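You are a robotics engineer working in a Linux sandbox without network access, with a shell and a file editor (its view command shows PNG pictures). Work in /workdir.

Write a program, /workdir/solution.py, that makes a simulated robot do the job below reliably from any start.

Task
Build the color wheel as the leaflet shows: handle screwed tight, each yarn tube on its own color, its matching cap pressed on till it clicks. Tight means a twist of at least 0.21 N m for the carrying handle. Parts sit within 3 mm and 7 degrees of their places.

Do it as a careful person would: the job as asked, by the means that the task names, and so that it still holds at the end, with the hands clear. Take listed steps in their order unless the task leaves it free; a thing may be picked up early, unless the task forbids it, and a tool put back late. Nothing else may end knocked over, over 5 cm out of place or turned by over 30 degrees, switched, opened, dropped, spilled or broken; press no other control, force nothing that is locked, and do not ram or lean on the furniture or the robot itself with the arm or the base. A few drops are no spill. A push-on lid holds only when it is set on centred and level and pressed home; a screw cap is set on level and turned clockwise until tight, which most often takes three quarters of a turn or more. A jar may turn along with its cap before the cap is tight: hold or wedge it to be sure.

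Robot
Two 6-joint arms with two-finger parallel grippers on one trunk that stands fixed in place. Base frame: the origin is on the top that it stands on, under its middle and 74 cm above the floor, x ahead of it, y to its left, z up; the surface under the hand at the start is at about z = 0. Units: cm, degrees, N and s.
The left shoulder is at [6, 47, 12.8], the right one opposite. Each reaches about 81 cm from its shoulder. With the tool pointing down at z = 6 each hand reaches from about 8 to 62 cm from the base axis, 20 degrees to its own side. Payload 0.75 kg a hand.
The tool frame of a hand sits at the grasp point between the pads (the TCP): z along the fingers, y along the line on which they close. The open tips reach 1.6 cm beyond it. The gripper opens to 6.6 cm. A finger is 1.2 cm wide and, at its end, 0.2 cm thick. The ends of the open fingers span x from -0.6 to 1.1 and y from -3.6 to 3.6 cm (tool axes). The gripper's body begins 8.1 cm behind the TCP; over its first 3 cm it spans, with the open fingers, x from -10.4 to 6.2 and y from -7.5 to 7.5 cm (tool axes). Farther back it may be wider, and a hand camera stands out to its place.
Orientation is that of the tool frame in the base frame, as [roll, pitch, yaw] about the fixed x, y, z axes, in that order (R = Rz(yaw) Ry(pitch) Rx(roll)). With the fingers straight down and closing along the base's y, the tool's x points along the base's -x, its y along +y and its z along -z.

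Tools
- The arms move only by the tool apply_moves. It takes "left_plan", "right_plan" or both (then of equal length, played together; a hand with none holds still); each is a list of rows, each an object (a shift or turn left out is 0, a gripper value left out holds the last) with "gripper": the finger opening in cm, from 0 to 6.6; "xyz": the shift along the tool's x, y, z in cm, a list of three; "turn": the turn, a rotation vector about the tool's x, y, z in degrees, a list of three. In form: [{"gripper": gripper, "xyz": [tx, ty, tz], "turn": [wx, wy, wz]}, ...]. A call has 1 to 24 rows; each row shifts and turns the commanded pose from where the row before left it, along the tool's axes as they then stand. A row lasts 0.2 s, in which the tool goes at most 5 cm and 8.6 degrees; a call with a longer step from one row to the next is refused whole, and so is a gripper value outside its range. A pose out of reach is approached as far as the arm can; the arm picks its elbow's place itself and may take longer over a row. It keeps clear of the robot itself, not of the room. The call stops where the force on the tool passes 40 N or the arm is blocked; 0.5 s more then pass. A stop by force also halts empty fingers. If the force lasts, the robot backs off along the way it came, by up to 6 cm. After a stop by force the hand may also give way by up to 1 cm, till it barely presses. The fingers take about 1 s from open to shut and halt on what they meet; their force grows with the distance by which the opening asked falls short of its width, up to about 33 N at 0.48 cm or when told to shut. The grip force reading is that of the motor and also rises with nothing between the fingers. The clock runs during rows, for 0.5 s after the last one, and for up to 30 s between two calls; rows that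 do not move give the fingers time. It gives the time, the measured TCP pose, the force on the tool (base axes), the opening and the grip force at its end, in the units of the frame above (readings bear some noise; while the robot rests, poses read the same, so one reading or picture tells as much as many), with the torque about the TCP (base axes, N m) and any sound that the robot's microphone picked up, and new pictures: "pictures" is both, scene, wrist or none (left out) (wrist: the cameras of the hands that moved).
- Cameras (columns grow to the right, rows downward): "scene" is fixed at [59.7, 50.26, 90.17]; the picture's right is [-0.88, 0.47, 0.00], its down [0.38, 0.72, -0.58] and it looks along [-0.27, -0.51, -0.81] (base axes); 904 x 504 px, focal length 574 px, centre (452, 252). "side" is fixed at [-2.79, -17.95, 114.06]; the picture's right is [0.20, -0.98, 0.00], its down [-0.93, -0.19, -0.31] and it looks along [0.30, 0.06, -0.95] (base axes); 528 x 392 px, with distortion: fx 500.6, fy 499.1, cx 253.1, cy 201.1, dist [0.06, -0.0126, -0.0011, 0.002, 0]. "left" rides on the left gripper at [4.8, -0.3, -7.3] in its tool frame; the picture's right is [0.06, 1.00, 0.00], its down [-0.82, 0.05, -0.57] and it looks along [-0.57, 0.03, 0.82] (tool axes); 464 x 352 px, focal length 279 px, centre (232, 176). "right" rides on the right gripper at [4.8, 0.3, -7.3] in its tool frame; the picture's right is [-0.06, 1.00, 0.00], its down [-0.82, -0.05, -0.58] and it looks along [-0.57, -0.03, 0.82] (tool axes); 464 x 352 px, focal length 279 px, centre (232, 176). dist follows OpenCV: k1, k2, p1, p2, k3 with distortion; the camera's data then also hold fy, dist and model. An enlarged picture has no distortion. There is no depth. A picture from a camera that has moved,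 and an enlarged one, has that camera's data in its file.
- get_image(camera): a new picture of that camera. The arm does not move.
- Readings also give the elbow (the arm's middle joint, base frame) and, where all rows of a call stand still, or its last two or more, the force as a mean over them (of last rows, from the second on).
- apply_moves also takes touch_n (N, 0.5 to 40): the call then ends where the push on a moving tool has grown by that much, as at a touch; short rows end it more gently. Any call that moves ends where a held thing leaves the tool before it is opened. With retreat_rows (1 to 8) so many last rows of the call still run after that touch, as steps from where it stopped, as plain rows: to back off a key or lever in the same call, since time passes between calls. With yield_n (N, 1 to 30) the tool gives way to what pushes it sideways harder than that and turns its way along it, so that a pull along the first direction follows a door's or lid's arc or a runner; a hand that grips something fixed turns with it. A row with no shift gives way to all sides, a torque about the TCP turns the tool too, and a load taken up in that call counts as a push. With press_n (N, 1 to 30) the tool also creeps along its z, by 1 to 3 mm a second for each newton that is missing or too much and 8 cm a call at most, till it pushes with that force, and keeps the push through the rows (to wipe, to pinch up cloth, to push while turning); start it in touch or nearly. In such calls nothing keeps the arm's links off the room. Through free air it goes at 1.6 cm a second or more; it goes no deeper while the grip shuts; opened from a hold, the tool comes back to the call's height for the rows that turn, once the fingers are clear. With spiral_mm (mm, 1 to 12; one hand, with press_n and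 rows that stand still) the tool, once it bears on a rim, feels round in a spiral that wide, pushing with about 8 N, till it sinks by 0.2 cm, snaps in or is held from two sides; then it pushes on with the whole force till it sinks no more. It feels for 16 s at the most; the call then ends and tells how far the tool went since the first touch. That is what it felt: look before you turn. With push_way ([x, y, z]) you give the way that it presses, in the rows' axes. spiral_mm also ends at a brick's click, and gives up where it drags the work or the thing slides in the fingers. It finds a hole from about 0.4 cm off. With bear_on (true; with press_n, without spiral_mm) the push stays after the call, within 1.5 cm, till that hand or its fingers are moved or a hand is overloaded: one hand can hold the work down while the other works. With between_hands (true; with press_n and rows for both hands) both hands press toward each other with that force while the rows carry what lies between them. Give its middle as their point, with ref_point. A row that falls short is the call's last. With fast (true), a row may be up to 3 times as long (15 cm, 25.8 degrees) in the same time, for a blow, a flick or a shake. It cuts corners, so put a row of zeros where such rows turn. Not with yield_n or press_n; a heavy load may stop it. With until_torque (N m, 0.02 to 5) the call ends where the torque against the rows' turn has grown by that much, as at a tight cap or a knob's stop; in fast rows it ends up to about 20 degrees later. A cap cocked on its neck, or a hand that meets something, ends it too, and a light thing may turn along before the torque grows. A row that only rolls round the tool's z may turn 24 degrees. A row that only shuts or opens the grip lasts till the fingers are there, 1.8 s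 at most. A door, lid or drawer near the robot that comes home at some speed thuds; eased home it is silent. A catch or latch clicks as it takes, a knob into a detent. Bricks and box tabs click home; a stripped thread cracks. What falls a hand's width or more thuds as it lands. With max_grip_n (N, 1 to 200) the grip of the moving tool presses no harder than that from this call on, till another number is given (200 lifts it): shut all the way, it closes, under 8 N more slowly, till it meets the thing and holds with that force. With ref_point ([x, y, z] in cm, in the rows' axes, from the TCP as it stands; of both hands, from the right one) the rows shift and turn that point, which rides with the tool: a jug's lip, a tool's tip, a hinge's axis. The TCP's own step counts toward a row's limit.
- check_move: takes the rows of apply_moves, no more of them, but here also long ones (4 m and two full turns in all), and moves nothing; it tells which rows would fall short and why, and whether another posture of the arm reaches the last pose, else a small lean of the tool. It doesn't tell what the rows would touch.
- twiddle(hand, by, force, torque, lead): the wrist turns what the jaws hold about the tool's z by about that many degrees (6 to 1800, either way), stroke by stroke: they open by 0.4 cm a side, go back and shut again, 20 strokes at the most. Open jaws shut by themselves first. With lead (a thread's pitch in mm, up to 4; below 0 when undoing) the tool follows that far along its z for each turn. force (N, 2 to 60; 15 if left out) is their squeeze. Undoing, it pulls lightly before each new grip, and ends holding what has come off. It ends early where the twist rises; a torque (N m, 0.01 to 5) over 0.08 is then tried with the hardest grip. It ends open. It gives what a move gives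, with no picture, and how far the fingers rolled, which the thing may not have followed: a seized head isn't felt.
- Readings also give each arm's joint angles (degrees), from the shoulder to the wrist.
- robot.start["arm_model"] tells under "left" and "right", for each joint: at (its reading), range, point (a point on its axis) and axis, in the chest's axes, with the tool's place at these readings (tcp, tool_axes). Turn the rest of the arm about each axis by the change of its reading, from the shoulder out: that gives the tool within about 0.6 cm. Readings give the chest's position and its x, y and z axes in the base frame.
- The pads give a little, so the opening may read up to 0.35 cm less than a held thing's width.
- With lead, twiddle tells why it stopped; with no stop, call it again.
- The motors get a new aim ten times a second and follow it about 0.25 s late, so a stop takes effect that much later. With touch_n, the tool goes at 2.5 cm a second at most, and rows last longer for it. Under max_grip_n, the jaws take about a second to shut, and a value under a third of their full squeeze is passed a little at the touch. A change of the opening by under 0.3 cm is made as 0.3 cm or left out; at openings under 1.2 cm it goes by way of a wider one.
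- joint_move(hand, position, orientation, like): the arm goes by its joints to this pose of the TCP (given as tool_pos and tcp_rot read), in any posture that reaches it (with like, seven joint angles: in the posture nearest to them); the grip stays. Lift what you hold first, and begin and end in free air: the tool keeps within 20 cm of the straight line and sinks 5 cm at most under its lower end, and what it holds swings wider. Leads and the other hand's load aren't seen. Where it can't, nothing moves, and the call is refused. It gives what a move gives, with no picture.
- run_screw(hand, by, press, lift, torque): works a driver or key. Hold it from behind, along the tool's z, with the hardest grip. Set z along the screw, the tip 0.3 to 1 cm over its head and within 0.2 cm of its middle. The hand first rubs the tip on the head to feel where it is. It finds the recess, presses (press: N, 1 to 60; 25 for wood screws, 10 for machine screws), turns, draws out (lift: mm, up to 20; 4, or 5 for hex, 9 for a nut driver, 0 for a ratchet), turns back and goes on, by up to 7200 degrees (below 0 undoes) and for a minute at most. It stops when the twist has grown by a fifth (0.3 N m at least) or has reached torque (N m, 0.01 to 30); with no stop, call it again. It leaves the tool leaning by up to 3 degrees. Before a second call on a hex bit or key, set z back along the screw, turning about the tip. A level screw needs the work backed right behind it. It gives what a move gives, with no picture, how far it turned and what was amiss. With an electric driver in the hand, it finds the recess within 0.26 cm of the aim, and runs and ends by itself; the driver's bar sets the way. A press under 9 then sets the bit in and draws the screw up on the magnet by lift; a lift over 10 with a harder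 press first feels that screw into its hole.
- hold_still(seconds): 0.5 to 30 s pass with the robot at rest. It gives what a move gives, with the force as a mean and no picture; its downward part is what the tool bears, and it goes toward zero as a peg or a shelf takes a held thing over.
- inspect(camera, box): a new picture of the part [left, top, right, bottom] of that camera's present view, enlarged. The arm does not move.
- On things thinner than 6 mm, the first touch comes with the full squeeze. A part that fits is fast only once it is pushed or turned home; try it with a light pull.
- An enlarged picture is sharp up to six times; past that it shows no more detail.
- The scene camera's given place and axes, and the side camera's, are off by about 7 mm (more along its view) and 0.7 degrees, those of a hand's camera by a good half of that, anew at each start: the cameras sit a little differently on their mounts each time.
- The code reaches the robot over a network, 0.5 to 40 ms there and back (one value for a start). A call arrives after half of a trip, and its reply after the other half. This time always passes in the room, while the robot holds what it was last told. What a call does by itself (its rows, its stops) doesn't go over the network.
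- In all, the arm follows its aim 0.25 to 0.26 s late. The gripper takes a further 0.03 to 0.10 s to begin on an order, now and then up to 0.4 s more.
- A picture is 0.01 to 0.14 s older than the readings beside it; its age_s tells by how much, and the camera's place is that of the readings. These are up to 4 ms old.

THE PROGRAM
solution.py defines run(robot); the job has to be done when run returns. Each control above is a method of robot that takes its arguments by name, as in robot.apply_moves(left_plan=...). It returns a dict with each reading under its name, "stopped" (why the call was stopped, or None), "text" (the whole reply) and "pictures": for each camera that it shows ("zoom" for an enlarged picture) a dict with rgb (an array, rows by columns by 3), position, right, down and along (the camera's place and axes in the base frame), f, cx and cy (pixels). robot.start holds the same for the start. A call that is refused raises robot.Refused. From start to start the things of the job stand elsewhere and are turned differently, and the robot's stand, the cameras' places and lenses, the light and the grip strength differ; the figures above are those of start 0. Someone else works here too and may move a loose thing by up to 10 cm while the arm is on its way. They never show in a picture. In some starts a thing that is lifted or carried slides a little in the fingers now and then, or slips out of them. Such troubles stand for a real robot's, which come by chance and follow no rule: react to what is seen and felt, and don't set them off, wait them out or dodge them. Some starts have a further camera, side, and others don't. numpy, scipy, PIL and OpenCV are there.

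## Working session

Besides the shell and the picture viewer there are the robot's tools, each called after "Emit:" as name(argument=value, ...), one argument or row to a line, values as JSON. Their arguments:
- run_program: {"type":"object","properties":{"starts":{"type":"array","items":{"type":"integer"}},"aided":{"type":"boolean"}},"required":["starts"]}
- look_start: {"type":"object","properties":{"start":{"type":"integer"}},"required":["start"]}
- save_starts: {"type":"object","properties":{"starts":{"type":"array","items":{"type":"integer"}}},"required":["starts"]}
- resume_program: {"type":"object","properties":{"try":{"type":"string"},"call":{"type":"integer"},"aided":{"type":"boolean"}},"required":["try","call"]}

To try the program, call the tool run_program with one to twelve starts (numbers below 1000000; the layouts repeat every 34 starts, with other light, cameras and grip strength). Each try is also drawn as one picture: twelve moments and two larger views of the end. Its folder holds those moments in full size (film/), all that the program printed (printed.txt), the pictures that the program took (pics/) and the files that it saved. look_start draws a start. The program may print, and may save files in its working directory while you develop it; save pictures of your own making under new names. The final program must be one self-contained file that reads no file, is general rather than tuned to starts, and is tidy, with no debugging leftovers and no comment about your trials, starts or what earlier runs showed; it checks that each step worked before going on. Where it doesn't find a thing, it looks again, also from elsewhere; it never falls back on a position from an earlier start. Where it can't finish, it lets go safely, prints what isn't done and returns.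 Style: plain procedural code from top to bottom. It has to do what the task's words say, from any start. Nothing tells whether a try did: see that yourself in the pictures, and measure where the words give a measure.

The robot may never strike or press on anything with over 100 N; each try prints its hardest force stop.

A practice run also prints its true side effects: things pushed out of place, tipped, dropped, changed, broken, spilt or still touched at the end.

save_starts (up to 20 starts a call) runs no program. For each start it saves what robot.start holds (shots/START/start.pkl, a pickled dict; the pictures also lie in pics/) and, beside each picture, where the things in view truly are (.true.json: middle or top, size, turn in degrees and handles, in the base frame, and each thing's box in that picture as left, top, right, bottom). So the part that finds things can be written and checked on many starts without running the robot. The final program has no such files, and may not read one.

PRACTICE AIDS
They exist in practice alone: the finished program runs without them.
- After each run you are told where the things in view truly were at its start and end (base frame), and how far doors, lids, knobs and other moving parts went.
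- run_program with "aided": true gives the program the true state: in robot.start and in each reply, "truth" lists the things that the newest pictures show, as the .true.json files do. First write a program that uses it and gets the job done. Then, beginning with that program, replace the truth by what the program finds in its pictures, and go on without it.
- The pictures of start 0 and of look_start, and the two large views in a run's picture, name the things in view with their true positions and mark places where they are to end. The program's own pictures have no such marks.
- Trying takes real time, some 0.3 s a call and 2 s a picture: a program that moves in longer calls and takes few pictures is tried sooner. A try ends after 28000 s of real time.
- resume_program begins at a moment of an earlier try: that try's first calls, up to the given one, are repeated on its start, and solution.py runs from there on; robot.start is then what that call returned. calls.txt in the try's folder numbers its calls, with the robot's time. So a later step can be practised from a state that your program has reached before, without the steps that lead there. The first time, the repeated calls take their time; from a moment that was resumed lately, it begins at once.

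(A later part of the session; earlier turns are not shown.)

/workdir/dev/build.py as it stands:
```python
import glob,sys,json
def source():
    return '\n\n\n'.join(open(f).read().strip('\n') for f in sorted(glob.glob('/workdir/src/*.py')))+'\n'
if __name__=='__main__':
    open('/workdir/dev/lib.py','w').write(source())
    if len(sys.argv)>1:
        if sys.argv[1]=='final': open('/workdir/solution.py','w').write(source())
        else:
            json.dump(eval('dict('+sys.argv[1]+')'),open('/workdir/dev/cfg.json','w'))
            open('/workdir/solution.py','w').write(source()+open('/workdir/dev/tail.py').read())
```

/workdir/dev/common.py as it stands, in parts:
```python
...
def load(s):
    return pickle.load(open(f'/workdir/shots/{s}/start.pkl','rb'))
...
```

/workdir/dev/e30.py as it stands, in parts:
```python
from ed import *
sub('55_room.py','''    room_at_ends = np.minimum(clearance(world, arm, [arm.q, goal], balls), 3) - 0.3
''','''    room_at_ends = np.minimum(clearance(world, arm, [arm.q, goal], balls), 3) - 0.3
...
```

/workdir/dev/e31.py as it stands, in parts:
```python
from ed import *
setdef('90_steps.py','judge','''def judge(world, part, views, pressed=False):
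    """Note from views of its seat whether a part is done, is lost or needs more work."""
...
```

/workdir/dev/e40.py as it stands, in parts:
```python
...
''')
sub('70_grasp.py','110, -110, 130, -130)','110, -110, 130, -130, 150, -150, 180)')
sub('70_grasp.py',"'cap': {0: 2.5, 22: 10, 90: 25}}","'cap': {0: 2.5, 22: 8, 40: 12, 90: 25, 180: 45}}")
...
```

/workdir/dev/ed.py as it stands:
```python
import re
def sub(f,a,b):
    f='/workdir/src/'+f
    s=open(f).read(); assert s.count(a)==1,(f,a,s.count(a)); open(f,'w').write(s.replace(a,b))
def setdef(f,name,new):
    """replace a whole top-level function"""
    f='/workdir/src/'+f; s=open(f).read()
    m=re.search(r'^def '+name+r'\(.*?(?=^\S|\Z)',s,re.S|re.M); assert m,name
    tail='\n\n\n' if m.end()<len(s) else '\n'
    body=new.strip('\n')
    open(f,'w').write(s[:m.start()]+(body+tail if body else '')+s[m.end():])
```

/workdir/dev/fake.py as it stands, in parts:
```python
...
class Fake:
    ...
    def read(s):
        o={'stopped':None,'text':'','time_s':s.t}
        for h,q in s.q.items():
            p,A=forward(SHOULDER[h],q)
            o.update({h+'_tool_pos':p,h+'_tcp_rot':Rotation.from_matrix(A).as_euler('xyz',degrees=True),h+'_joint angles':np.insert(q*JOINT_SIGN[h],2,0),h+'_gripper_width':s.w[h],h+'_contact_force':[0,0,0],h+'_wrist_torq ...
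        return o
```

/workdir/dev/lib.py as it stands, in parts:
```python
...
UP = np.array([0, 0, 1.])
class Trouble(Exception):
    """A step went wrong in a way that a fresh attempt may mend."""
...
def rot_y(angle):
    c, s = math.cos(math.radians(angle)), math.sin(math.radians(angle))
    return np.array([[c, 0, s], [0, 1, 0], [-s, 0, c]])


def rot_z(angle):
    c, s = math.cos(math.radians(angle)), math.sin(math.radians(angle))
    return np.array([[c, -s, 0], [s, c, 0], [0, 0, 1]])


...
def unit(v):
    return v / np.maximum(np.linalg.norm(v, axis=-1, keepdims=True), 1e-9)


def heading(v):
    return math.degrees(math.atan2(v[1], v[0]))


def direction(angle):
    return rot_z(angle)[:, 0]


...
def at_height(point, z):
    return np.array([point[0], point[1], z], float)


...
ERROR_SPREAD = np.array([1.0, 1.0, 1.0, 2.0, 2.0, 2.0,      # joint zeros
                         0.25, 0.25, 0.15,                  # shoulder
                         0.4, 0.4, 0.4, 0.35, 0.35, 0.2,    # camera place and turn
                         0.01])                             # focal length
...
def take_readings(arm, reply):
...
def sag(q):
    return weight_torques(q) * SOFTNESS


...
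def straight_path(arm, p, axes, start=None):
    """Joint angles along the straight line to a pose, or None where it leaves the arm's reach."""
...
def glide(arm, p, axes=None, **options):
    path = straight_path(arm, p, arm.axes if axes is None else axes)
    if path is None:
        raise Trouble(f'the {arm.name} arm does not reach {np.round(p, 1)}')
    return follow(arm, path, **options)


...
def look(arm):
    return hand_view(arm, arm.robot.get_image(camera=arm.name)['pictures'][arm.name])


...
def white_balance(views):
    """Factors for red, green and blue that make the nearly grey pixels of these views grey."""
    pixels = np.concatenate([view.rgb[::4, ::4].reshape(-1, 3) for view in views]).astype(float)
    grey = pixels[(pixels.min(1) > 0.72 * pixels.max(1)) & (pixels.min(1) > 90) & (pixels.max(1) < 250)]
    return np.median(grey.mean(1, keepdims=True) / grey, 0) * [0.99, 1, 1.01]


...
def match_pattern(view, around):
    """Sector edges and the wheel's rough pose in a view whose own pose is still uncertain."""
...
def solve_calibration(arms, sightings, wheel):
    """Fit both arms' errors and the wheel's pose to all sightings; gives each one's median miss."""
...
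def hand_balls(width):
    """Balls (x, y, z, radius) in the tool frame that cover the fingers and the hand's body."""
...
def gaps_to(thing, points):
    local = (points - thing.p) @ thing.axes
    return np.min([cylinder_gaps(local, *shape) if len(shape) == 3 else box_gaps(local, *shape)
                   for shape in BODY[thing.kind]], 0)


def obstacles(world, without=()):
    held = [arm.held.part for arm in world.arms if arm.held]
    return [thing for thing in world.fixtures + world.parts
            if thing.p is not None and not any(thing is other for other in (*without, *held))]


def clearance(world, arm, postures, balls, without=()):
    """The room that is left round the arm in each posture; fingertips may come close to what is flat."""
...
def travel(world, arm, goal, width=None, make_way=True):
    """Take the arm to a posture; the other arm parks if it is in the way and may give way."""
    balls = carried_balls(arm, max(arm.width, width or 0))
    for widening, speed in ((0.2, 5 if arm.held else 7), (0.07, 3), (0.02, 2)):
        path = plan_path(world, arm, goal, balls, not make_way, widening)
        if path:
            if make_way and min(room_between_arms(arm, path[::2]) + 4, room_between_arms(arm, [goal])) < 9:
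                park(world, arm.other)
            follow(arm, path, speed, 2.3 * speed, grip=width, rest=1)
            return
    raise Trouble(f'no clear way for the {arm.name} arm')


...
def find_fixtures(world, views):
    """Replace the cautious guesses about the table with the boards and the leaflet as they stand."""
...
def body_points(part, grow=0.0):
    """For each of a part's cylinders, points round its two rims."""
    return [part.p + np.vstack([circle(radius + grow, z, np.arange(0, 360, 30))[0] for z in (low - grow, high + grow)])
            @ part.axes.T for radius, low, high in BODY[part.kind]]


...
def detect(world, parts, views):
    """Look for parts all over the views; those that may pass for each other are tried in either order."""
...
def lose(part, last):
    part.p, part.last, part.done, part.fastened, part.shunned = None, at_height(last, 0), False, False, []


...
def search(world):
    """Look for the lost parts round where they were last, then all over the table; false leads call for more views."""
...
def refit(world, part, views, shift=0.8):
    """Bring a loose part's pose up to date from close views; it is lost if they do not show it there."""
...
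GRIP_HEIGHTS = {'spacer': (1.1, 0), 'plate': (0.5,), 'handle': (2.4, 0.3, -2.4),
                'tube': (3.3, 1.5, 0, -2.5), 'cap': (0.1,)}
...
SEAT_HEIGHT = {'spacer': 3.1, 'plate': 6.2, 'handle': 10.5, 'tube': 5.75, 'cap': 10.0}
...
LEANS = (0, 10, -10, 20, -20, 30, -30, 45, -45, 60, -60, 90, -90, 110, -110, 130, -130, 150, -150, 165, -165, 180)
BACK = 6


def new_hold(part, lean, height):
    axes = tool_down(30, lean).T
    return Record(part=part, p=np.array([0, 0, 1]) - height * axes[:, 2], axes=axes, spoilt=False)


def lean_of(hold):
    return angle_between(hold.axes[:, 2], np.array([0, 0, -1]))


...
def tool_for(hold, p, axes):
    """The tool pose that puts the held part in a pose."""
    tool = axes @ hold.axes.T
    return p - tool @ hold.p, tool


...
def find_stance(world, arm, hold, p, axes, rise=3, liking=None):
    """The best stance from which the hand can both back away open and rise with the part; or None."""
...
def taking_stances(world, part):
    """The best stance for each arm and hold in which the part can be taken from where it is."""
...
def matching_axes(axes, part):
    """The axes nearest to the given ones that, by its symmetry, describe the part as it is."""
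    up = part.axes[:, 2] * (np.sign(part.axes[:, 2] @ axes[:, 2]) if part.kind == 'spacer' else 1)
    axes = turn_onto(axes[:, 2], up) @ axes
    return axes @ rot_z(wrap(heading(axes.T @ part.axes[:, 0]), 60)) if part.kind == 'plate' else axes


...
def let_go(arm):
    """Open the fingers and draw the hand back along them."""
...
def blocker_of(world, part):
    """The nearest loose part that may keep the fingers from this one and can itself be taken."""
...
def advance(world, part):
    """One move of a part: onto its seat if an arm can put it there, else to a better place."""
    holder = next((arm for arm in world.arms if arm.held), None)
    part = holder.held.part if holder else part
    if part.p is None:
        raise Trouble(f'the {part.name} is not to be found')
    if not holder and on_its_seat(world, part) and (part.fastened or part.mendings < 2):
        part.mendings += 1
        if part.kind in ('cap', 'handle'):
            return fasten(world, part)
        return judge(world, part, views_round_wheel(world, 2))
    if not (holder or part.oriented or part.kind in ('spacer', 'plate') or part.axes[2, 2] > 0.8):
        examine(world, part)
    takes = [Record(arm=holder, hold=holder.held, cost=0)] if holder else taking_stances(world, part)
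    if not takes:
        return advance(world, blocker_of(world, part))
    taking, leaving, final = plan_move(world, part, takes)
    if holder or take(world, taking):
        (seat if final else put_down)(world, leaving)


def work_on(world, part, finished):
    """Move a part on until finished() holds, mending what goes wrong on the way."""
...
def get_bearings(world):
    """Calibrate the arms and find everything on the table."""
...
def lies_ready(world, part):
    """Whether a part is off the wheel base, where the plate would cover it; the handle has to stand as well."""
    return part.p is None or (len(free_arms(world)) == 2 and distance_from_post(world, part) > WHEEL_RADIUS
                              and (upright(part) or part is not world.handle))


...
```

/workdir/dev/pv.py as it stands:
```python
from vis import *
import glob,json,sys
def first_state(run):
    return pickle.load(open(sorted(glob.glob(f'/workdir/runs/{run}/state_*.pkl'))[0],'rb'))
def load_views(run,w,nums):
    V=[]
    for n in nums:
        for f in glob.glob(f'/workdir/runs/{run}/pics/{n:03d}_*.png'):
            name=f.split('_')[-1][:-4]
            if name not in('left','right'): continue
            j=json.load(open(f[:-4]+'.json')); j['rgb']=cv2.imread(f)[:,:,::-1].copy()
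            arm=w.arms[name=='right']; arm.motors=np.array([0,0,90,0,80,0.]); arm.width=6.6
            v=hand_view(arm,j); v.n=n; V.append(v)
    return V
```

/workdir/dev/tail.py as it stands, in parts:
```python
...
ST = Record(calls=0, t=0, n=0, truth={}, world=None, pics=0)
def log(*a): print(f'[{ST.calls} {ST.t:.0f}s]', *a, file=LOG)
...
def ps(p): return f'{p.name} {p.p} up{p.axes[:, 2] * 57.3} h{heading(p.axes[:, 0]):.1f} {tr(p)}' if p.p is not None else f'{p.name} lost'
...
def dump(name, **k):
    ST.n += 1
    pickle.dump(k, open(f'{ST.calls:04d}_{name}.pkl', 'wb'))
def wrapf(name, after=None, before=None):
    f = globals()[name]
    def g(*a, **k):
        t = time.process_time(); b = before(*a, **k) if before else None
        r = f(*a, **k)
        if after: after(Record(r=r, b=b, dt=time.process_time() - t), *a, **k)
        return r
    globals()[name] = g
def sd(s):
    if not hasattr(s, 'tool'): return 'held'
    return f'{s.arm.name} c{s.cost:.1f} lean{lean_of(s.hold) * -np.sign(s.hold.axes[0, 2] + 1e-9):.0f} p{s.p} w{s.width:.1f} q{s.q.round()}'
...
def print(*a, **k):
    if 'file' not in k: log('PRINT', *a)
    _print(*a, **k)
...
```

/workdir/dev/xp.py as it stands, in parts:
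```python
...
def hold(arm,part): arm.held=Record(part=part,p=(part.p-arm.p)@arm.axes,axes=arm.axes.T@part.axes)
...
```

View /workdir/runs/056_start2046/pics/207_zoom.png

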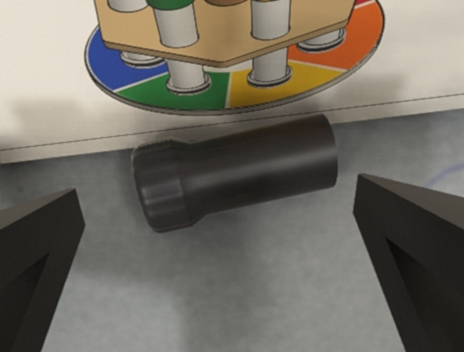

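```bash
cd /workdir/dev; cat > e91.py <<'EOF'
from ed import *
sub('55_room.py','(0.2, 5 if arm.held else 7)','(0.2, 3.5 if arm.held else 7)')
s=open('/workdir/src/75_take.py').read()
s=s.rstrip('\n')+'''


def raking_stance(world, part):
    """For a part that lies along a fixture, a stance with one fingertip just behind its crest; or None."""
    def room(things, shift):
        rims = np.vstack(body_points(part)) + shift
        return min(gaps_to(thing, rims).min() for thing in things if thing.kind != 'board')

    if part.kind == 'plate' or abs(part.axes[2, 2]) > 0.3 or room(world.fixtures, 0) > 1:
        return None
    things, across = obstacles(world, [part]), unit(np.cross(part.axes[:, 2], UP))
    away = max((across, -across), key=lambda way: room(things, RAKE * way))
    stances = [find_stance(world, arm, new_hold(part, lean, 0), part.p + 0.7 * UP + 0.9 * away, part.axes,
                           liking=lambda tool: 30 * abs(tool[:, 1] @ UP * np.sign(tool[:, 1] @ away) + 0.26))
               for arm in world.arms for lean in (90, -90, 60, -60, 110, -110)]
    if room(things, RAKE * away) < 1 or not any(stances):
        return None
    return Record(**vars(min(filter(None, stances), key=lambda stance: stance.cost)), away=away)


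def rake(world, stance):
    """Draw a lying part into the open between the fingertips, so that it can be taken."""
    arm, part = stance.arm, stance.hold.part
    offset = stance.p - part.p
    travel(world, arm, stance.back, stance.width)
    refit(world, part, [look(arm)])
    p, tool = tool_for(stance.hold, part.p + offset, matching_axes(stance.axes, part))
    way = straight_path(arm, p + RAKE * stance.away, tool)
    if way is None or clearance(world, arm, way, hand_balls(stance.width), [part]).min() < 0:
        raise Trouble(f'there is no room to draw the {part.name} out')
    arm.stance = stance
    glide(arm, p - 1.8 * tool[:, 2], tool, step=2)
    glide(arm, p, tool, step=0.8, free=False)
    glide(arm, p + RAKE * stance.away, tool, step=0.25, rest=5, free=False)
    let_go(arm)
    part.p = part.p + (RAKE - 0.5) * stance.away
'''
open('/workdir/src/75_take.py','w').write(s)
sub('70_grasp.py','BACK = 6\n','BACK, RAKE = 6, 3       # how far the hand backs away from a part, and how far it draws one that lies cornered\n')
sub('90_steps.py','''        return advance(world, blocker_of(world, part))
''','''        raking = raking_stance(world, part)
        return rake(world, raking) if raking else advance(world, blocker_of(world, part))
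''')
EOF
python e91.py; python build.py; python lint.py
cat > t73.py <<'EOF'
from pv import *
import lib
run='056_start2046'
w=pickle.load(open('/workdir/runs/050_start414/state_0160.pkl','rb'))
for arm in w.arms:
    arm.error=np.zeros(len(ERROR_SPREAD)); arm.balance[:]=1
    j=json.load(open(f'/workdir/runs/{run}/pics/000_{arm.name}.json')); j['rgb']=cv2.imread(f'/workdir/runs/{run}/pics/000_{arm.name}.png')[:,:,::-1].copy()
    arm.first_picture={**arm.first_picture,**{k:j[k] for k in ('rgb','f','cx','cy','position','right','down','along')}}
V=load_views(run,w,range(2,90))[:28]
wheel=w.wheel; S=[]
for v in V[:16]:
    m=match_pattern(v,wheel)
    if m: S.append((v,m[0])); wheel=m[1]
w.wheel,miss=solve_calibration(w.arms,S,wheel); print(len(S),w.wheel,np.round(miss,2))
for arm in w.arms: arm.balance[:]=white_balance([v for v,_ in S if v.hand==arm.name])
V=load_views(run,w,range(2,90))[:28]
w.fixtures=w.fixtures[:3]; find_fixtures(w,V); detect(w,w.parts[2:],V)
for p in (w.spacer,w.plate): p.p=at_height(w.wheel,SEAT_HEIGHT[p.kind])
print([(t.kind,t.p.round(1),round(heading(t.axes[:,1])-90)) for t in w.fixtures[3:]], [p.name for p in w.parts if p.p is None])
pickle.dump(w,open('/workdir/dev/s2046_0171.pkl','wb'))
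EOF
python t73.py
cat > t74.py <<'EOF'
from pv import *
import lib,time
w=pickle.load(open('/workdir/dev/s2046_0171.pkl','rb'))
leaf=[t for t in w.fixtures if 'leaflet' in t.kind][0]
for h,z in ((w.handle,1.5),(w.parts[3],1.25)):
 p0=h.p
 for hd in (-78,102,-87,93):
  for y in (-2.4,-20):
   for gap in (-0.3,0,0.3):
    h.p=np.array([48.4,y,z]); h.axes=rot_z(hd)@rot_y(90)
    for _ in range(3): h.p[0]+=(gaps_to(leaf,np.vstack(body_points(h))).min()-gap)/0.87
    st=taking_stances(w,h); t=time.time(); r=None if st else raking_stance(w,h)
    print(h.name,hd,y,gap,len(st),r and (r.arm.name,round(r.cost,1),round(lean_of(r.hold)),r.tool[:,2].round(2),r.width,r.away.round(1)))
 h.p=p0; h.axes=np.eye(3)
EOF
python t74.py | sed 's/np.float64//g'
```

```text
unused run
long []
blank []
16 [24.7  -6.35 83.65] [0.16 0.15 0.13 0.22 0.21 0.21 0.18 0.15 0.17 0.24 0.2  0.26 0.19 0.18 0.28 0.21]
[('wheel', array([24.7, -6.3,  0. ]), 0), ('board', array([33.5, 24.5,  0. ]), 0), ('racks', array([33.5, 24.5,  0. ]), 0), ('board', array([ 32.9, -37.3,   0. ]), 0), ('pegs', array([ 32.9, -37.3,   0. ]), 0), ('leaflet', array([ 50.3, -13.3,   0. ]), 3)] []
handle -78 -2.4 -0.3 0 ('right', (3.1), 90, array([ 0.25,  0.05, -0.97]), 4.4, array([-1. , -0.2,  0. ]))
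handle -78 -2.4 0 0 ('right', (2.1), 90, array([ 0.25,  0.05, -0.97]), 4.4, array([-1. , -0.2,  0. ]))
handle -78 -2.4 0.3 4 None
handle -78 -20 -0.3 0 ('right', (2.8), 110, array([ 0.31, -0.28, -0.91]), 4.4, array([-1. , -0.2,  0. ]))
handle -78 -20 0 0 ('right', (1.9), 110, array([ 0.31, -0.28, -0.91]), 4.4, array([-1. , -0.2,  0. ]))
handle -78 -20 0.3 8 None
handle 102 -2.4 -0.3 0 ('right', (4.4), 110, array([ 0.17,  0.39, -0.91]), 4.4, array([-1. , -0.2,  0. ]))
handle 102 -2.4 0 0 ('right', (3.0), 110, array([ 0.17,  0.39, -0.91]), 4.4, array([-1. , -0.2,  0. ]))
handle 102 -2.4 0.3 0 ('right', (2.1), 110, array([ 0.17,  0.39, -0.91]), 4.4, array([-1. , -0.2,  0. ]))
handle 102 -20 -0.3 0 ('right', (4.3), 90, array([ 0.25,  0.05, -0.97]), 4.4, array([-1. , -0.2,  0. ]))
handle 102 -20 0 0 ('right', (2.9), 60, array([ 0.32, -0.44, -0.84]), 4.4, array([-1. , -0.2,  0. ]))
handle 102 -20 0.3 0 ('right', (2.0), 60, array([ 0.32, -0.44, -0.84]), 4.4, array([-1. , -0.2,  0. ]))
handle -87 -2.4 -0.3 0 ('right', (5.1), 90, array([ 0.26,  0.01, -0.97]), 4.4, array([-1. , -0.1,  0. ]))
handle -87 -2.4 0 0 ('right', (3.5), 90, array([ 0.26,  0.01, -0.97]), 4.4, array([-1. , -0.1,  0. ]))
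handle -87 -2.4 0.3 0 ('right', (2.4), 90, array([ 0.26,  0.01, -0.97]), 4.4, array([-1. , -0.1,  0. ]))
handle -87 -20 -0.3 0 ('right', (4.8), 90, array([ 0.26,  0.01, -0.97]), 4.4, array([-1. , -0.1,  0. ]))
handle -87 -20 0 0 ('right', (3.2), 90, array([ 0.26,  0.01, -0.97]), 4.4, array([-1. , -0.1,  0. ]))
handle -87 -20 0.3 0 ('right', (2.2), 90, array([ 0.26,  0.01, -0.97]), 4.4, array([-1. , -0.1,  0. ]))
handle 93 -2.4 -0.3 0 ('right', (5.0), 90, array([ 0.26,  0.01, -0.97]), 4.4, array([-1. , -0.1,  0. ]))
handle 93 -2.4 0 0 ('right', (3.4), 90, array([ 0.26,  0.01, -0.97]), 4.4, array([-1. , -0.1,  0. ]))
handle 93 -2.4 0.3 0 ('right', (2.3), 90, array([ 0.26,  0.01, -0.97]), 4.4, array([-1. , -0.1,  0. ]))
handle 93 -20 -0.3 0 ('right', (4.7), 90, array([ 0.26,  0.01, -0.97]), 4.4, array([-1. , -0.1,  0. ]))
handle 93 -20 0 0 ('right', (3.1), 90, array([ 0.26,  0.01, -0.97]), 4.4, array([-1. , -0.1,  0. ]))
handle 93 -20 0.3 0 ('right', (2.1), 90, array([ 0.26,  0.01, -0.97]), 4.4, array([-1. , -0.1,  0. ]))
red tube -78 -2.4 -0.3 0 ('right', (6.4), 90, array([ 0.25,  0.05, -0.97]), 3.7, array([-1. , -0.2,  0. ]))
red tube -78 -2.4 0 1 None
red tube -78 -2.4 0.3 4 None
red tube -78 -20 -0.3 0 ('right', (6.3), 90, array([ 0.25,  0.05, -0.97]), 3.7, array([-1. , -0.2,  0. ]))
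red tube -78 -20 0 4 None
red tube -78 -20 0.3 10 None
red tube 102 -2.4 -0.3 0 ('right', (6.4), 90, array([ 0.25,  0.05, -0.97]), 3.7, array([-1. , -0.2,  0. ]))
red tube 102 -2.4 0 1 None
red tube 102 -2.4 0.3 7 None
red tube 102 -20 -0.3 0 ('right', (6.3), 90, array([ 0.25,  0.05, -0.97]), 3.7, array([-1. , -0.2,  0. ]))
red tube 102 -20 0 5 None
red tube 102 -20 0.3 17 None
red tube -87 -2.4 -0.3 0 None
red tube -87 -2.4 0 0 ('right', (7.5), 90, array([ 0.26,  0.01, -0.97]), 3.7, array([-1. , -0.1,  0. ]))
red tube -87 -2.4 0.3 0 ('right', (6.2), 90, array([ 0.26,  0.01, -0.97]), 3.7, array([-1. , -0.1,  0. ]))
red tube -87 -20 -0.3 0 None
red tube -87 -20 0 0 ('right', (7.2), 90, array([ 0.26,  0.01, -0.97]), 3.7, array([-1. , -0.1,  0. ]))
red tube -87 -20 0.3 0 ('right', (6.0), 90, array([ 0.26,  0.01, -0.97]), 3.7, array([-1. , -0.1,  0. ]))
red tube 93 -2.4 -0.3 0 None
red tube 93 -2.4 0 0 ('right', (7.5), 90, array([ 0.26,  0.01, -0.97]), 3.7, array([-1. , -0.1,  0. ]))
red tube 93 -2.4 0.3 0 ('right', (6.2), 90, array([ 0.26,  0.01, -0.97]), 3.7, array([-1. , -0.1,  0. ]))
red tube 93 -20 -0.3 0 None
red tube 93 -20 0 0 ('right', (7.2), 90, array([ 0.26,  0.01, -0.97]), 3.7, array([-1. , -0.1,  0. ]))
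red tube 93 -20 0.3 0 ('right', (6.0), 90, array([ 0.26,  0.01, -0.97]), 3.7, array([-1. , -0.1,  0. ]))
```

```bash
cd /workdir/dev; cat > e92.py <<'EOF'
from ed import *
setdef('75_take.py','raking_stance','''
def raking_stance(world, part):
    """For a part that lies along a fixture, a stance with one fingertip just behind its crest; or None."""
    def room(things, shift):
        rims = np.vstack(body_points(part)) + shift
        return min(gaps_to(thing, rims).min() for thing in things if thing.kind != 'board')

    def liking(tool):       # the hand leans a little away from the fixture
        return 30 * abs(tool[2, 1] * np.sign(tool[:, 1] @ away) + 0.26)

    things, gap = obstacles(world, [part]), room(world.fixtures, 0)
    if part.kind == 'plate' or abs(part.axes[2, 2]) > 0.3 or gap > 1:
        return None
    across = unit(np.cross(part.axes[:, 2], UP))
    away = max((across, -across), key=lambda way: room(things, RAKE * way))
    p = part.p + 0.7 * UP + (0.9 - np.clip(gap, -0.5, 0)) * away
    stances = [find_stance(world, arm, new_hold(part, lean, 0), p, part.axes, liking=liking)
               for arm in world.arms for lean in (90, -90, 60, -60, 110, -110)]
    if room(things, RAKE * away) < 1 or not any(stances):
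        return None
    return Record(**vars(min(filter(None, stances), key=lambda stance: stance.cost)), away=away)
''')
sub('75_take.py','''    way = straight_path(arm, p + RAKE * stance.away, tool)
    if way is None or clearance(world, arm, way, hand_balls(stance.width), [part]).min() < 0:
''','''    down = straight_path(arm, p, tool)
    out = down and straight_path(arm, p + RAKE * stance.away, tool, down[-1])
    if not out or clearance(world, arm, down + out, hand_balls(stance.width), [part]).min() < -0.3:
''')
EOF
python e92.py; python build.py; python lint.py; python t74.py | grep -c " 0 None"
cat > h_lost.py <<'EOF'
wrapf('rake', lambda o, w, s: log('RAKED', sd(s), s.away, ps(s.hold.part), s.arm.force))
_glide = glide
def glide(arm, p, *a, **k):
    r = _glide(arm, p, *a, **k)
    if ST.calls < 215: log('glide', p, '->', arm.p, 'F', arm.force)
    return r
def build(world):
    get_bearings(world)
    start = world.robot.r.start
    for arm in world.arms:
        take_readings(arm, start); arm.aim = arm.motors - sag(arm.motors)
    lose(world.handle, world.arms[1].p)
    search(world)
    part = world.handle
    work_on(world, part, lambda: part.p is not None and lies_ready(world, part))
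    raise Enough
EOF
python build.py "dump=1,hook='/workdir/dev/h_lost.py',state='/workdir/dev/s2046_0171.pkl'"
```

```text
unused run
long []
blank []
0
```

Emit:
resume_program(
  try="056_start2046",
  call=170,
  aided=true,
)

```text
start 2046: the program ran to its end; ended at 293 s after 61 calls; force stops 0; side effects: none; picture: runs/057_start2046/film.png
truly, at the start (base frame, cm): color wheel base middle [24.8, -6.1, 4.3], turned -6.0 degrees; long spacer middle [21.8, -25.6, 2.9], turned -21.0 degrees; tube guide plate middle [27.1, -42.5, 2.4], turned -66.0 degrees; red yarn tube middle [27.6, 35.8, 5.6], turned 62.0 degrees; orange yarn tube middle [27.0, 11.9, 5.6], turned -115.0 degrees; yellow yarn tube middle [46.3, 30.2, 5.6], turned 83.0 degrees; green yarn tube middle [51.9, 19.7, 1.2], turned -88.0 degrees; blue yarn tube middle [21.5, 14.4, 5.6], turned -60.0 degrees; purple yarn tube middle [44.6, 11.9, 5.6], turned 153.0 degrees; carrying handle middle [31.2, -25.5, 2.3], turned -128.0 degrees; red tube cap middle [36.4, 37.7, 1.6], turned -23.0 degrees; orange tube cap middle [32.2, 30.3, 1.6], turned 86.0 degrees; yellow tube cap middle [44.0, 38.2, 1.6], turned -88.0 degrees; green tube cap middle [20.3, 38.7, 1.3], turned -142.0 degrees; blue tube cap middle [37.0, 10.3, 1.3], turned -110.0 degrees; purple tube cap middle [23.6, 30.2, 1.6], turned -101.0 degrees
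truly, at the end (base frame, cm): color wheel base middle [24.8, -6.1, 4.3], turned -6.0 degrees; long spacer middle [24.8, -6.0, 3.1], turned -64.0 degrees; tube guide plate middle [24.8, -6.0, 6.2], turned -66.0 degrees; red yarn tube middle [27.6, 35.8, 5.6], turned 62.0 degrees; orange yarn tube middle [27.0, 11.9, 5.6], turned -115.0 degrees; yellow yarn tube middle [46.3, 30.2, 5.6], turned 83.0 degrees; green yarn tube middle [51.9, 19.7, 1.2], turned -88.0 degrees; blue yarn tube middle [21.5, 14.4, 5.6], turned -60.0 degrees; purple yarn tube middle [44.6, 11.9, 5.6], turned 153.0 degrees; carrying handle middle [36.8, -19.7, 3.3], turned -164.0 degrees; red tube cap middle [36.4, 37.7, 1.6], turned -23.0 degrees; orange tube cap middle [32.2, 30.3, 1.6], turned 86.0 degrees; yellow tube cap middle [44.0, 38.2, 1.6], turned -88.0 degrees; green tube cap middle [20.3, 38.7, 1.3], turned -142.0 degrees; blue tube cap middle [37.0, 10.3, 1.3], turned -110.0 degrees; purple tube cap middle [23.6, 30.2, 1.6], turned -101.0 degrees
```

```bash
cd /workdir/runs/057_start2046; cut -c1-210 log.txt | head -50
```

```text
[171 0s] wheel [24.7  -6.35 83.65]
[179 214s] detect 0.2s 
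    handle [48.44 -2.85  1.65] up[-8.32 56.65  2.15] h7.8 T[48.4, -2.4, 1.5] t87
[182 220s] refit handle [48.41 -2.87  1.39] up[-9.26 56.48  2.66] h9.6 T[48.4, -2.4, 1.5] t87 sh0.92 d[-0.03 -0.02 -0.26]
[182 220s] evidence 0.77
[184 222s] refit handle [48.42 -2.93  1.55] up[-8.64 56.59  2.4 ] h9.0 T[48.4, -2.4, 1.5] t87 sh0.90 d[ 0.01 -0.06  0.16]
[184 222s] evidence 2.25
[186 224s] refit handle [48.48 -2.75  1.16] up[-8.67 56.63  1.27] h8.7 T[48.4, -2.4, 1.5] t87 sh0.95 d[ 0.06  0.18 -0.39]
[187 226s] glide [46.88 -3.06  4.56] -> [46.81 -3.05  4.9 ] F [-4.6 -6.1  1.2]
[188 227s] glide [47.34 -2.95  2.82] -> [47.31 -2.95  2.59] F [-9.3 -9.7  0.1]
[189 232s] glide [44.37 -3.4   2.82] -> [44.5  -3.55  2.47] F [ 8.55 10.04 -1.39]
[190 232s] grip right 4.4 -> 4.41
[191 234s] RAKED right c2.4 lean90 p[47.53 -3.06  2.25] w4.4 q[ 49.  48.  54.  -9.  66. -46.] [-0.99 -0.15  0.  ] handle [46.01 -3.13  1.16] up[-8.67 56.63  1.27] h8.7 T[45.5, -3.0, 1.5] t86 [ 0.6  0.4 -4.4]
[191 234s] PLAN 6.0s handle 
    take right c2.7 lean-110 p[46.01 -3.13  1.16] w5.6 q[ 44.  51.  52.  19.  66. 119.] 
    put right c0.1 lean-110 p[ 44.  -18.    1.3] w5.6 q[ 42.  38.  75. -15.  81. -44.]
[193 244s] refit handle [45.45 -3.5   1.33] up[-13.97  55.55   1.46] h15.7 T[45.5, -3.0, 1.5] t86 sh0.96 d[-0.56 -0.37  0.17]
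[194 246s] glide [45.11 -2.16  3.99] -> [45.1  -2.06  3.96] F [1.3 1.1 2.5]
[195 246s] refit handle [45.4  -3.42  1.24] up[-14.4   55.43   1.92] h14.8 T[45.5, -3.0, 1.5] t86 sh0.93 d[-0.05  0.07 -0.09]
[196 246s] glide [44.97 -1.79  3.08] -> [44.97 -1.89  3.05] F [0.4 0.  2.4]
[197 247s] glide [44.89 -1.47  2.24] -> [44.73 -1.57  2.07] F [-2.1 -3.7  1.9]
[198 248s] grip right 0 -> 3.08
[199 250s] glide [44.65 -1.6   5.14] -> [44.44 -1.61  4.89] F [-0.2 -1.  -3.3]
[202 256s] inhand handle [ 43.98 -17.52   4.53] up[  1.03 -57.27  -1.48] h4.6 T[44.2, -17.2, 5.1] t88 sh0.00 d[-0.51  0.08  0.21] 2.0
[203 258s] glide [ 44.03 -20.36   3.73] -> [ 43.99 -20.38   3.78] F [ 0.  -0.3  2.1]
[204 259s] glide [ 44.03 -20.36   3.03] -> [ 44.02 -20.35   3.03] F [1.6 0.4 1.9]
[205 259s] glide [ 44.03 -20.36   2.78] -> [ 44.06 -20.35   2.88] F [1.  2.  1.7]
[206 260s] glide [ 44.03 -20.36   2.53] -> [ 44.04 -20.39   2.48] F [-0.9 -0.2  1.4]
[207 261s] glide [ 44.03 -20.36   2.28] -> [ 44.08 -20.37   2.31] F [0.8 1.6 1.5]
[208 262s] glide [ 44.03 -20.36   2.03] -> [ 44.1  -20.37   2.01] F [1.1 0.2 2.5]
[209 262s] glide [ 44.03 -20.36   1.78] -> [ 44.12 -20.36   1.88] F [1.6 1.2 4.8]
[210 263s] glide [ 44.03 -20.36   1.53] -> [ 44.15 -20.34   1.87] F [0.3 1.2 8.3]
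[210 263s] lowered [0.12 0.02 0.33] F [0.3 1.2 8.3] handle [ 44.13 -17.98   0.83]
[211 264s] grip right 5.6 -> 5.55
[212 266s] PLAN 0.6s handle 
    take right c1.6 lean60 p[ 44.13 -17.98   0.83] w5.6 q[ 23.  25. 104.  39.  46.  87.] 
    put right c0.4 lean60 p[ 36.  -20.    3.3] w5.6 q[  21.   40.   83.   44.  101. -138.]
[214 271s] refit handle [ 44.08 -18.05   0.79] up[ -0.71 -57.24   2.42] h-3.0 T[44.4, -17.7, 1.5] t86 sh0.96 d[-0.05 -0.07 -0.04]
[216 272s] refit handle [ 44.07 -18.2    0.76] up[ -0.16 -57.23   2.9 ] h-3.6 T[44.4, -17.7, 1.5] t86 sh0.83 d[-0.01 -0.15 -0.02]
[219 275s] grip right 0 -> 3.08
[223 285s] inhand handle [ 36.25 -19.8    6.46] up[ 1.08 -0.84 57.28] h-60.1 T[36.8, -19.6, 6.5] t1 sh0.00 d[ 0.23 -0.02 -0.14] 1.1
[230 291s] lowered [0.15 0.07 0.72] F [-3.4 -2.4  5.7] handle [ 36.18 -19.9    3.22]
[231 292s] grip right 5.6 -> 5.57
[232 293s] END cpu 14.128333465
```

```bash
cd /workdir/dev; cat > t75.py <<'EOF'
from pv import *
import lib,time,collections
rng=np.random.default_rng(int(sys.argv[1])); t0=time.time()
runs=sorted(glob.glob('/workdir/runs/050_start*'))
W=[]
for d in runs:
    for f in sorted(glob.glob(d+'/state_*.pkl')):
        w=pickle.load(open(f,'rb'))
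        if w.plate.done: W.append(f); break
res=collections.Counter(); bad=[]
while time.time()-t0<float(sys.argv[2]):
    w=pickle.load(open(W[rng.integers(len(W))],'rb'))
    part=[w.handle,w.parts[3],w.parts[3]][rng.integers(3)]
    for p in w.parts[2:]: p.p=None
    r=1.5 if part.kind=='handle' else 1.25
    # roll from near the wheel in a random direction until something stops it
    a=rng.uniform(0,360); p=at_height(w.wheel,r)+direction(rng.uniform(0,360))*rng.uniform(15,24)
    part.axes=rot_z(a+90*rng.choice([-1,1]))@rot_y(90); part.p=p
    things=[t for t in obstacles(w,[part]) if t.kind!='pegs' and t.kind!='racks']
    def gaps():
        pts=np.vstack([np.linspace(*np.split(x,2),5).reshape(-1,3) for x in body_points(part)])
        return min((gaps_to(t,pts).min(),t.kind,k) for k,t in enumerate(things))
    if gaps()[0]<0: continue
    for _ in range(300):
        g=gaps()
        if g[0]<0.05 or not(-6<part.p[0]<68 and -66<part.p[1]<55): break
        part.p=part.p+direction(a)*max(g[0],0.05)
    if g[0]>0.05: res['off']+=1; continue
    if rng.random()<0.7:   # swings round to lie along it
        t=things[g[2]]; e=np.eye(3)[:2]*0.05
        n=unit(np.array([*[(gaps_to(t,(part.p+d)[None])-gaps_to(t,(part.p-d)[None]))[0] for d in e],0]))
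        part.axes=rot_z(heading(n)+90*rng.choice([-1,1]))@rot_y(90)
        for _ in range(6): part.p=part.p-n*gaps()[0]
        if abs(gaps()[0])>0.1: continue
    st=taking_stances(w,part); how='take' if st else 'rake' if raking_stance(w,part) else 'NONE'
    res[g[1],how]+=1
    if how=='NONE': bad.append((part.kind,g[1],part.p.round(1).tolist(),round(heading(part.axes[:,2])),w.wheel.round().tolist()))
print(sorted(res.items(),key=str))
for b in bad[:14]: print(b)
EOF
(python t75.py 1 150 > /tmp/a.txt 2>&1 &); python t75.py 2 150; sleep 5; cat /tmp/a.txt
```

```text
[('off', 26), (('arm base', 'NONE'), 14), (('arm base', 'take'), 5), (('board', 'take'), 73), (('leaflet', 'NONE'), 1), (('leaflet', 'rake'), 20), (('leaflet', 'take'), 8), (('pole', 'NONE'), 20), (('pole', 'take'), 9), (('wheel', 'NONE'), 13), (('wheel', 'rake'), 39), (('wheel', 'take'), 20)]
('tube', 'arm base', [10.3, -35.0, 1.2], -20, [22.0, -13.0, 90.0])
('tube', 'arm base', [8.1, -34.4, 1.2], -9, [31.0, -8.0, -6.0])
('tube', 'pole', [5.8, -3.2, 1.2], -121, [27.0, -10.0, 126.0])
('handle', 'arm base', [10.8, -34.9, 1.5], 158, [22.0, -13.0, 90.0])
('handle', 'wheel', [18.7, -16.4, 1.5], 149, [25.0, -6.0, 84.0])
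('tube', 'pole', [1.6, 6.5, 1.2], 165, [23.0, -4.0, -175.0])
('handle', 'wheel', [16.8, -15.9, 1.5], -69, [28.0, -12.0, -90.0])
('tube', 'arm base', [1.3, 35.1, 1.2], 158, [21.0, 9.0, -168.0])
('handle', 'arm base', [8.3, -34.2, 1.5], -10, [22.0, -13.0, 90.0])
('handle', 'wheel', [25.0, -20.0, 1.5], -46, [33.0, -12.0, -3.0])
('handle', 'wheel', [16.5, -14.0, 1.5], 147, [23.0, -4.0, -175.0])
('tube', 'leaflet', [61.4, -6.2, 1.2], -173, [34.0, -11.0, -13.0])
('tube', 'arm base', [1.8, 34.9, 1.2], -19, [23.0, -4.0, -175.0])
('handle', 'wheel', [31.2, -16.1, 1.5], -147, [25.0, -6.0, 84.0])
[('off', 27), (('arm base', 'NONE'), 17), (('arm base', 'take'), 2), (('board', 'take'), 65), (('leaflet', 'rake'), 12), (('leaflet', 'take'), 8), (('pole', 'NONE'), 29), (('pole', 'take'), 6), (('wheel', 'NONE'), 13), (('wheel', 'rake'), 43), (('wheel', 'take'), 15)]
('handle', 'arm base', [7.8, -34.1, 1.5], 172, [25.0, -6.0, 84.0])
('handle', 'wheel', [35.0, -21.1, 1.5], 37, [28.0, -12.0, -90.0])
('tube', 'pole', [0.2, -6.7, 1.2], -175, [26.0, -11.0, -76.0])
('handle', 'wheel', [44.0, 6.7, 1.5], 76, [33.0, 10.0, -5.0])
('tube', 'pole', [3.7, 5.5, 1.2], -34, [25.0, -6.0, 84.0])
('handle', 'wheel', [42.9, -6.0, 1.5], -86, [31.0, -7.0, -14.0])
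('tube', 'pole', [6.3, -2.0, 1.2], -108, [21.0, 9.0, -168.0])
('handle', 'pole', [5.4, -3.9, 1.5], 53, [21.0, 9.0, -168.0])
('handle', 'pole', [3.2, -5.8, 1.5], 26, [26.0, -11.0, -76.0])
('tube', 'pole', [5.7, -3.3, 1.2], 59, [31.0, -8.0, -6.0])
('handle', 'arm base', [9.2, -34.5, 1.5], -12, [31.0, -8.0, -6.0])
('tube', 'arm base', [2.0, 34.9, 1.2], -18, [23.0, -4.0, -175.0])
('handle', 'arm base', [10.0, -34.6, 1.5], 162, [31.0, -7.0, -14.0])
('handle', 'wheel', [41.1, -20.3, 1.5], -144, [34.0, -11.0, -13.0])
```

```bash
cd /workdir/dev; grep -n -E "^(WHEEL_RADIUS|BODY|WHEEL_TOP)" -A1 ../src/*.py | head -20; sed -n 1,17p ../src/50_parts.py; python - <<'EOF'
import cv2,glob
a=cv2.imread('/workdir/runs/055_start1048/film/'+sorted(__import__('os').listdir('/workdir/runs/055_start1048/film'))[-1]); print(sorted(__import__('os').listdir('/workdir/runs/055_start1048/film')), a.shape)
EOF
ls /workdir/runs/055_start1048/pics/*.png | sed 's|.*/||' | tr '\n' ' '
```

```text
../src/40_wheel.py:6:WHEEL_RADIUS, WHEEL_TOP, RING_CIRCLE, STUD_TOP = 10.5, 1.0, 6.2, 8.5
../src/40_wheel.py-7-
--
../src/50_parts.py:8:BODY = {'tube': [(1.25, -4.75, 4.75)], 'cap': [(1.55, -0.8, 0.8)], 'spacer': [(1.5, -2.1, 2.1)],
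../src/50_parts.py-9-        'handle': [(1.3, -3.3, 1.6), (1.6, 1.6, 3.3)], 'plate': [(9.4, -1.0, -0.4), (1.6, -0.4, 1.0)]}
--
../src/55_room.py:7:BODY.update({
../src/55_room.py-8-    'wheel': [(WHEEL_RADIUS, 0, WHEEL_TOP), (1.0, 0, STUD_TOP)],


# ---------------------------------------------------------------- the parts and their poses
#
# A part's z axis points up when it is in place; the plate's x axis points at one of its holes.
# Shapes are coaxial cylinders: radius, lower end, upper end.

BODY = {'tube': [(1.25, -4.75, 4.75)], 'cap': [(1.55, -0.8, 0.8)], 'spacer': [(1.5, -2.1, 2.1)],
        'handle': [(1.3, -3.3, 1.6), (1.6, 1.6, 3.3)], 'plate': [(9.4, -1.0, -0.4), (1.6, -0.4, 1.0)]}
VISIBLE = {**BODY, 'spacer': [(1.47, -2.07, 2.07)], 'tube': [(1.08, -4.35, 3.98)], 'cap': [(1.545, -0.8, 0.68)],
           'handle': [(1.3, -3.3, 1.35), (1.57, 1.95, 3.2)]}
HOLE_RADIUS, PLATE_APOTHEM, PLATE_FACE = 1.305, 8.33, -0.4
FINGER_OUTLINE = np.array([[x, y, z] for z, xs, ys in ((1.75, (-0.35, 0.9), (0.0, 0.35)),
                                                       (-3, (-2.1, 2.2), (0.35, 2.7)),
                                                       (-5, (-2.95, 2.95), (0.5, 3.2))) for x in xs for y in ys])


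['00_106s.png', '01_112s.png', '02_120s.png', '03_120s.png', '04_128s.png', '05_138s.png', '06_148s.png', '07_158s.png', '08_170s.png', '09_170s.png', '10_181s.png', '11_190s.png'] (400, 640, 3)
092_right.png 094_right.png 096_right.png 099_right.png 101_right.png 103_right.png 106_left.png 108_left.png 110_left.png 112_left.png 115_left.png 117_left.png 119_zoom.png 122_right.png 124_right.png 128_left.png 130_left.png 133_zoom.png 136_right.png 138_right.png 145_right.png 
```

```bash
cd /workdir/dev; python - <<'EOF'
from ed import *
sub('75_take.py','''    stances = [find_stance(world, arm, new_hold(part, lean, 0), p, part.axes, liking=liking)
               for arm in world.arms for lean in (90, -90, 60, -60, 110, -110)]
''','''    stances = [find_stance(world, arm, new_hold(part, lean, height), p, part.axes, liking=liking)
               for arm in world.arms for lean in LEANS[5:19] for height in GRIP_HEIGHTS[part.kind]]
''')
EOF
python build.py; sed -i "s/for b in bad\[:14\]: print(b)/for b in [b for b in bad if b[1]=='wheel'][:6]: print(b)/" t75.py; (python t75.py 1 100 > /tmp/a.txt 2>&1 &); python t75.py 2 100; sleep 5; cat /tmp/a.txt
```

```text
[('off', 13), (('arm base', 'NONE'), 5), (('arm base', 'rake'), 2), (('arm base', 'take'), 4), (('board', 'take'), 38), (('leaflet', 'NONE'), 1), (('leaflet', 'rake'), 10), (('leaflet', 'take'), 3), (('pole', 'NONE'), 4), (('pole', 'rake'), 2), (('pole', 'take'), 8), (('wheel', 'rake'), 27), (('wheel', 'take'), 8)]
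[('off', 16), (('arm base', 'NONE'), 4), (('arm base', 'rake'), 3), (('arm base', 'take'), 1), (('board', 'take'), 38), (('leaflet', 'rake'), 7), (('leaflet', 'take'), 4), (('pole', 'NONE'), 9), (('pole', 'rake'), 4), (('pole', 'take'), 4), (('wheel', 'rake'), 24), (('wheel', 'take'), 9)]
```

```bash
cd /workdir/dev; python - <<'EOF'
import cv2,numpy as np
d='/workdir/runs/055_start1048/pics/'
ims=[cv2.imread(d+n) for n in ('122_right.png','124_right.png','128_left.png','130_left.png','136_right.png','138_right.png')]
cv2.imwrite('/workdir/view/s1.png',np.vstack([np.hstack(ims[:3]),np.hstack(ims[3:])]))
EOF
```

```text
(no output)
```

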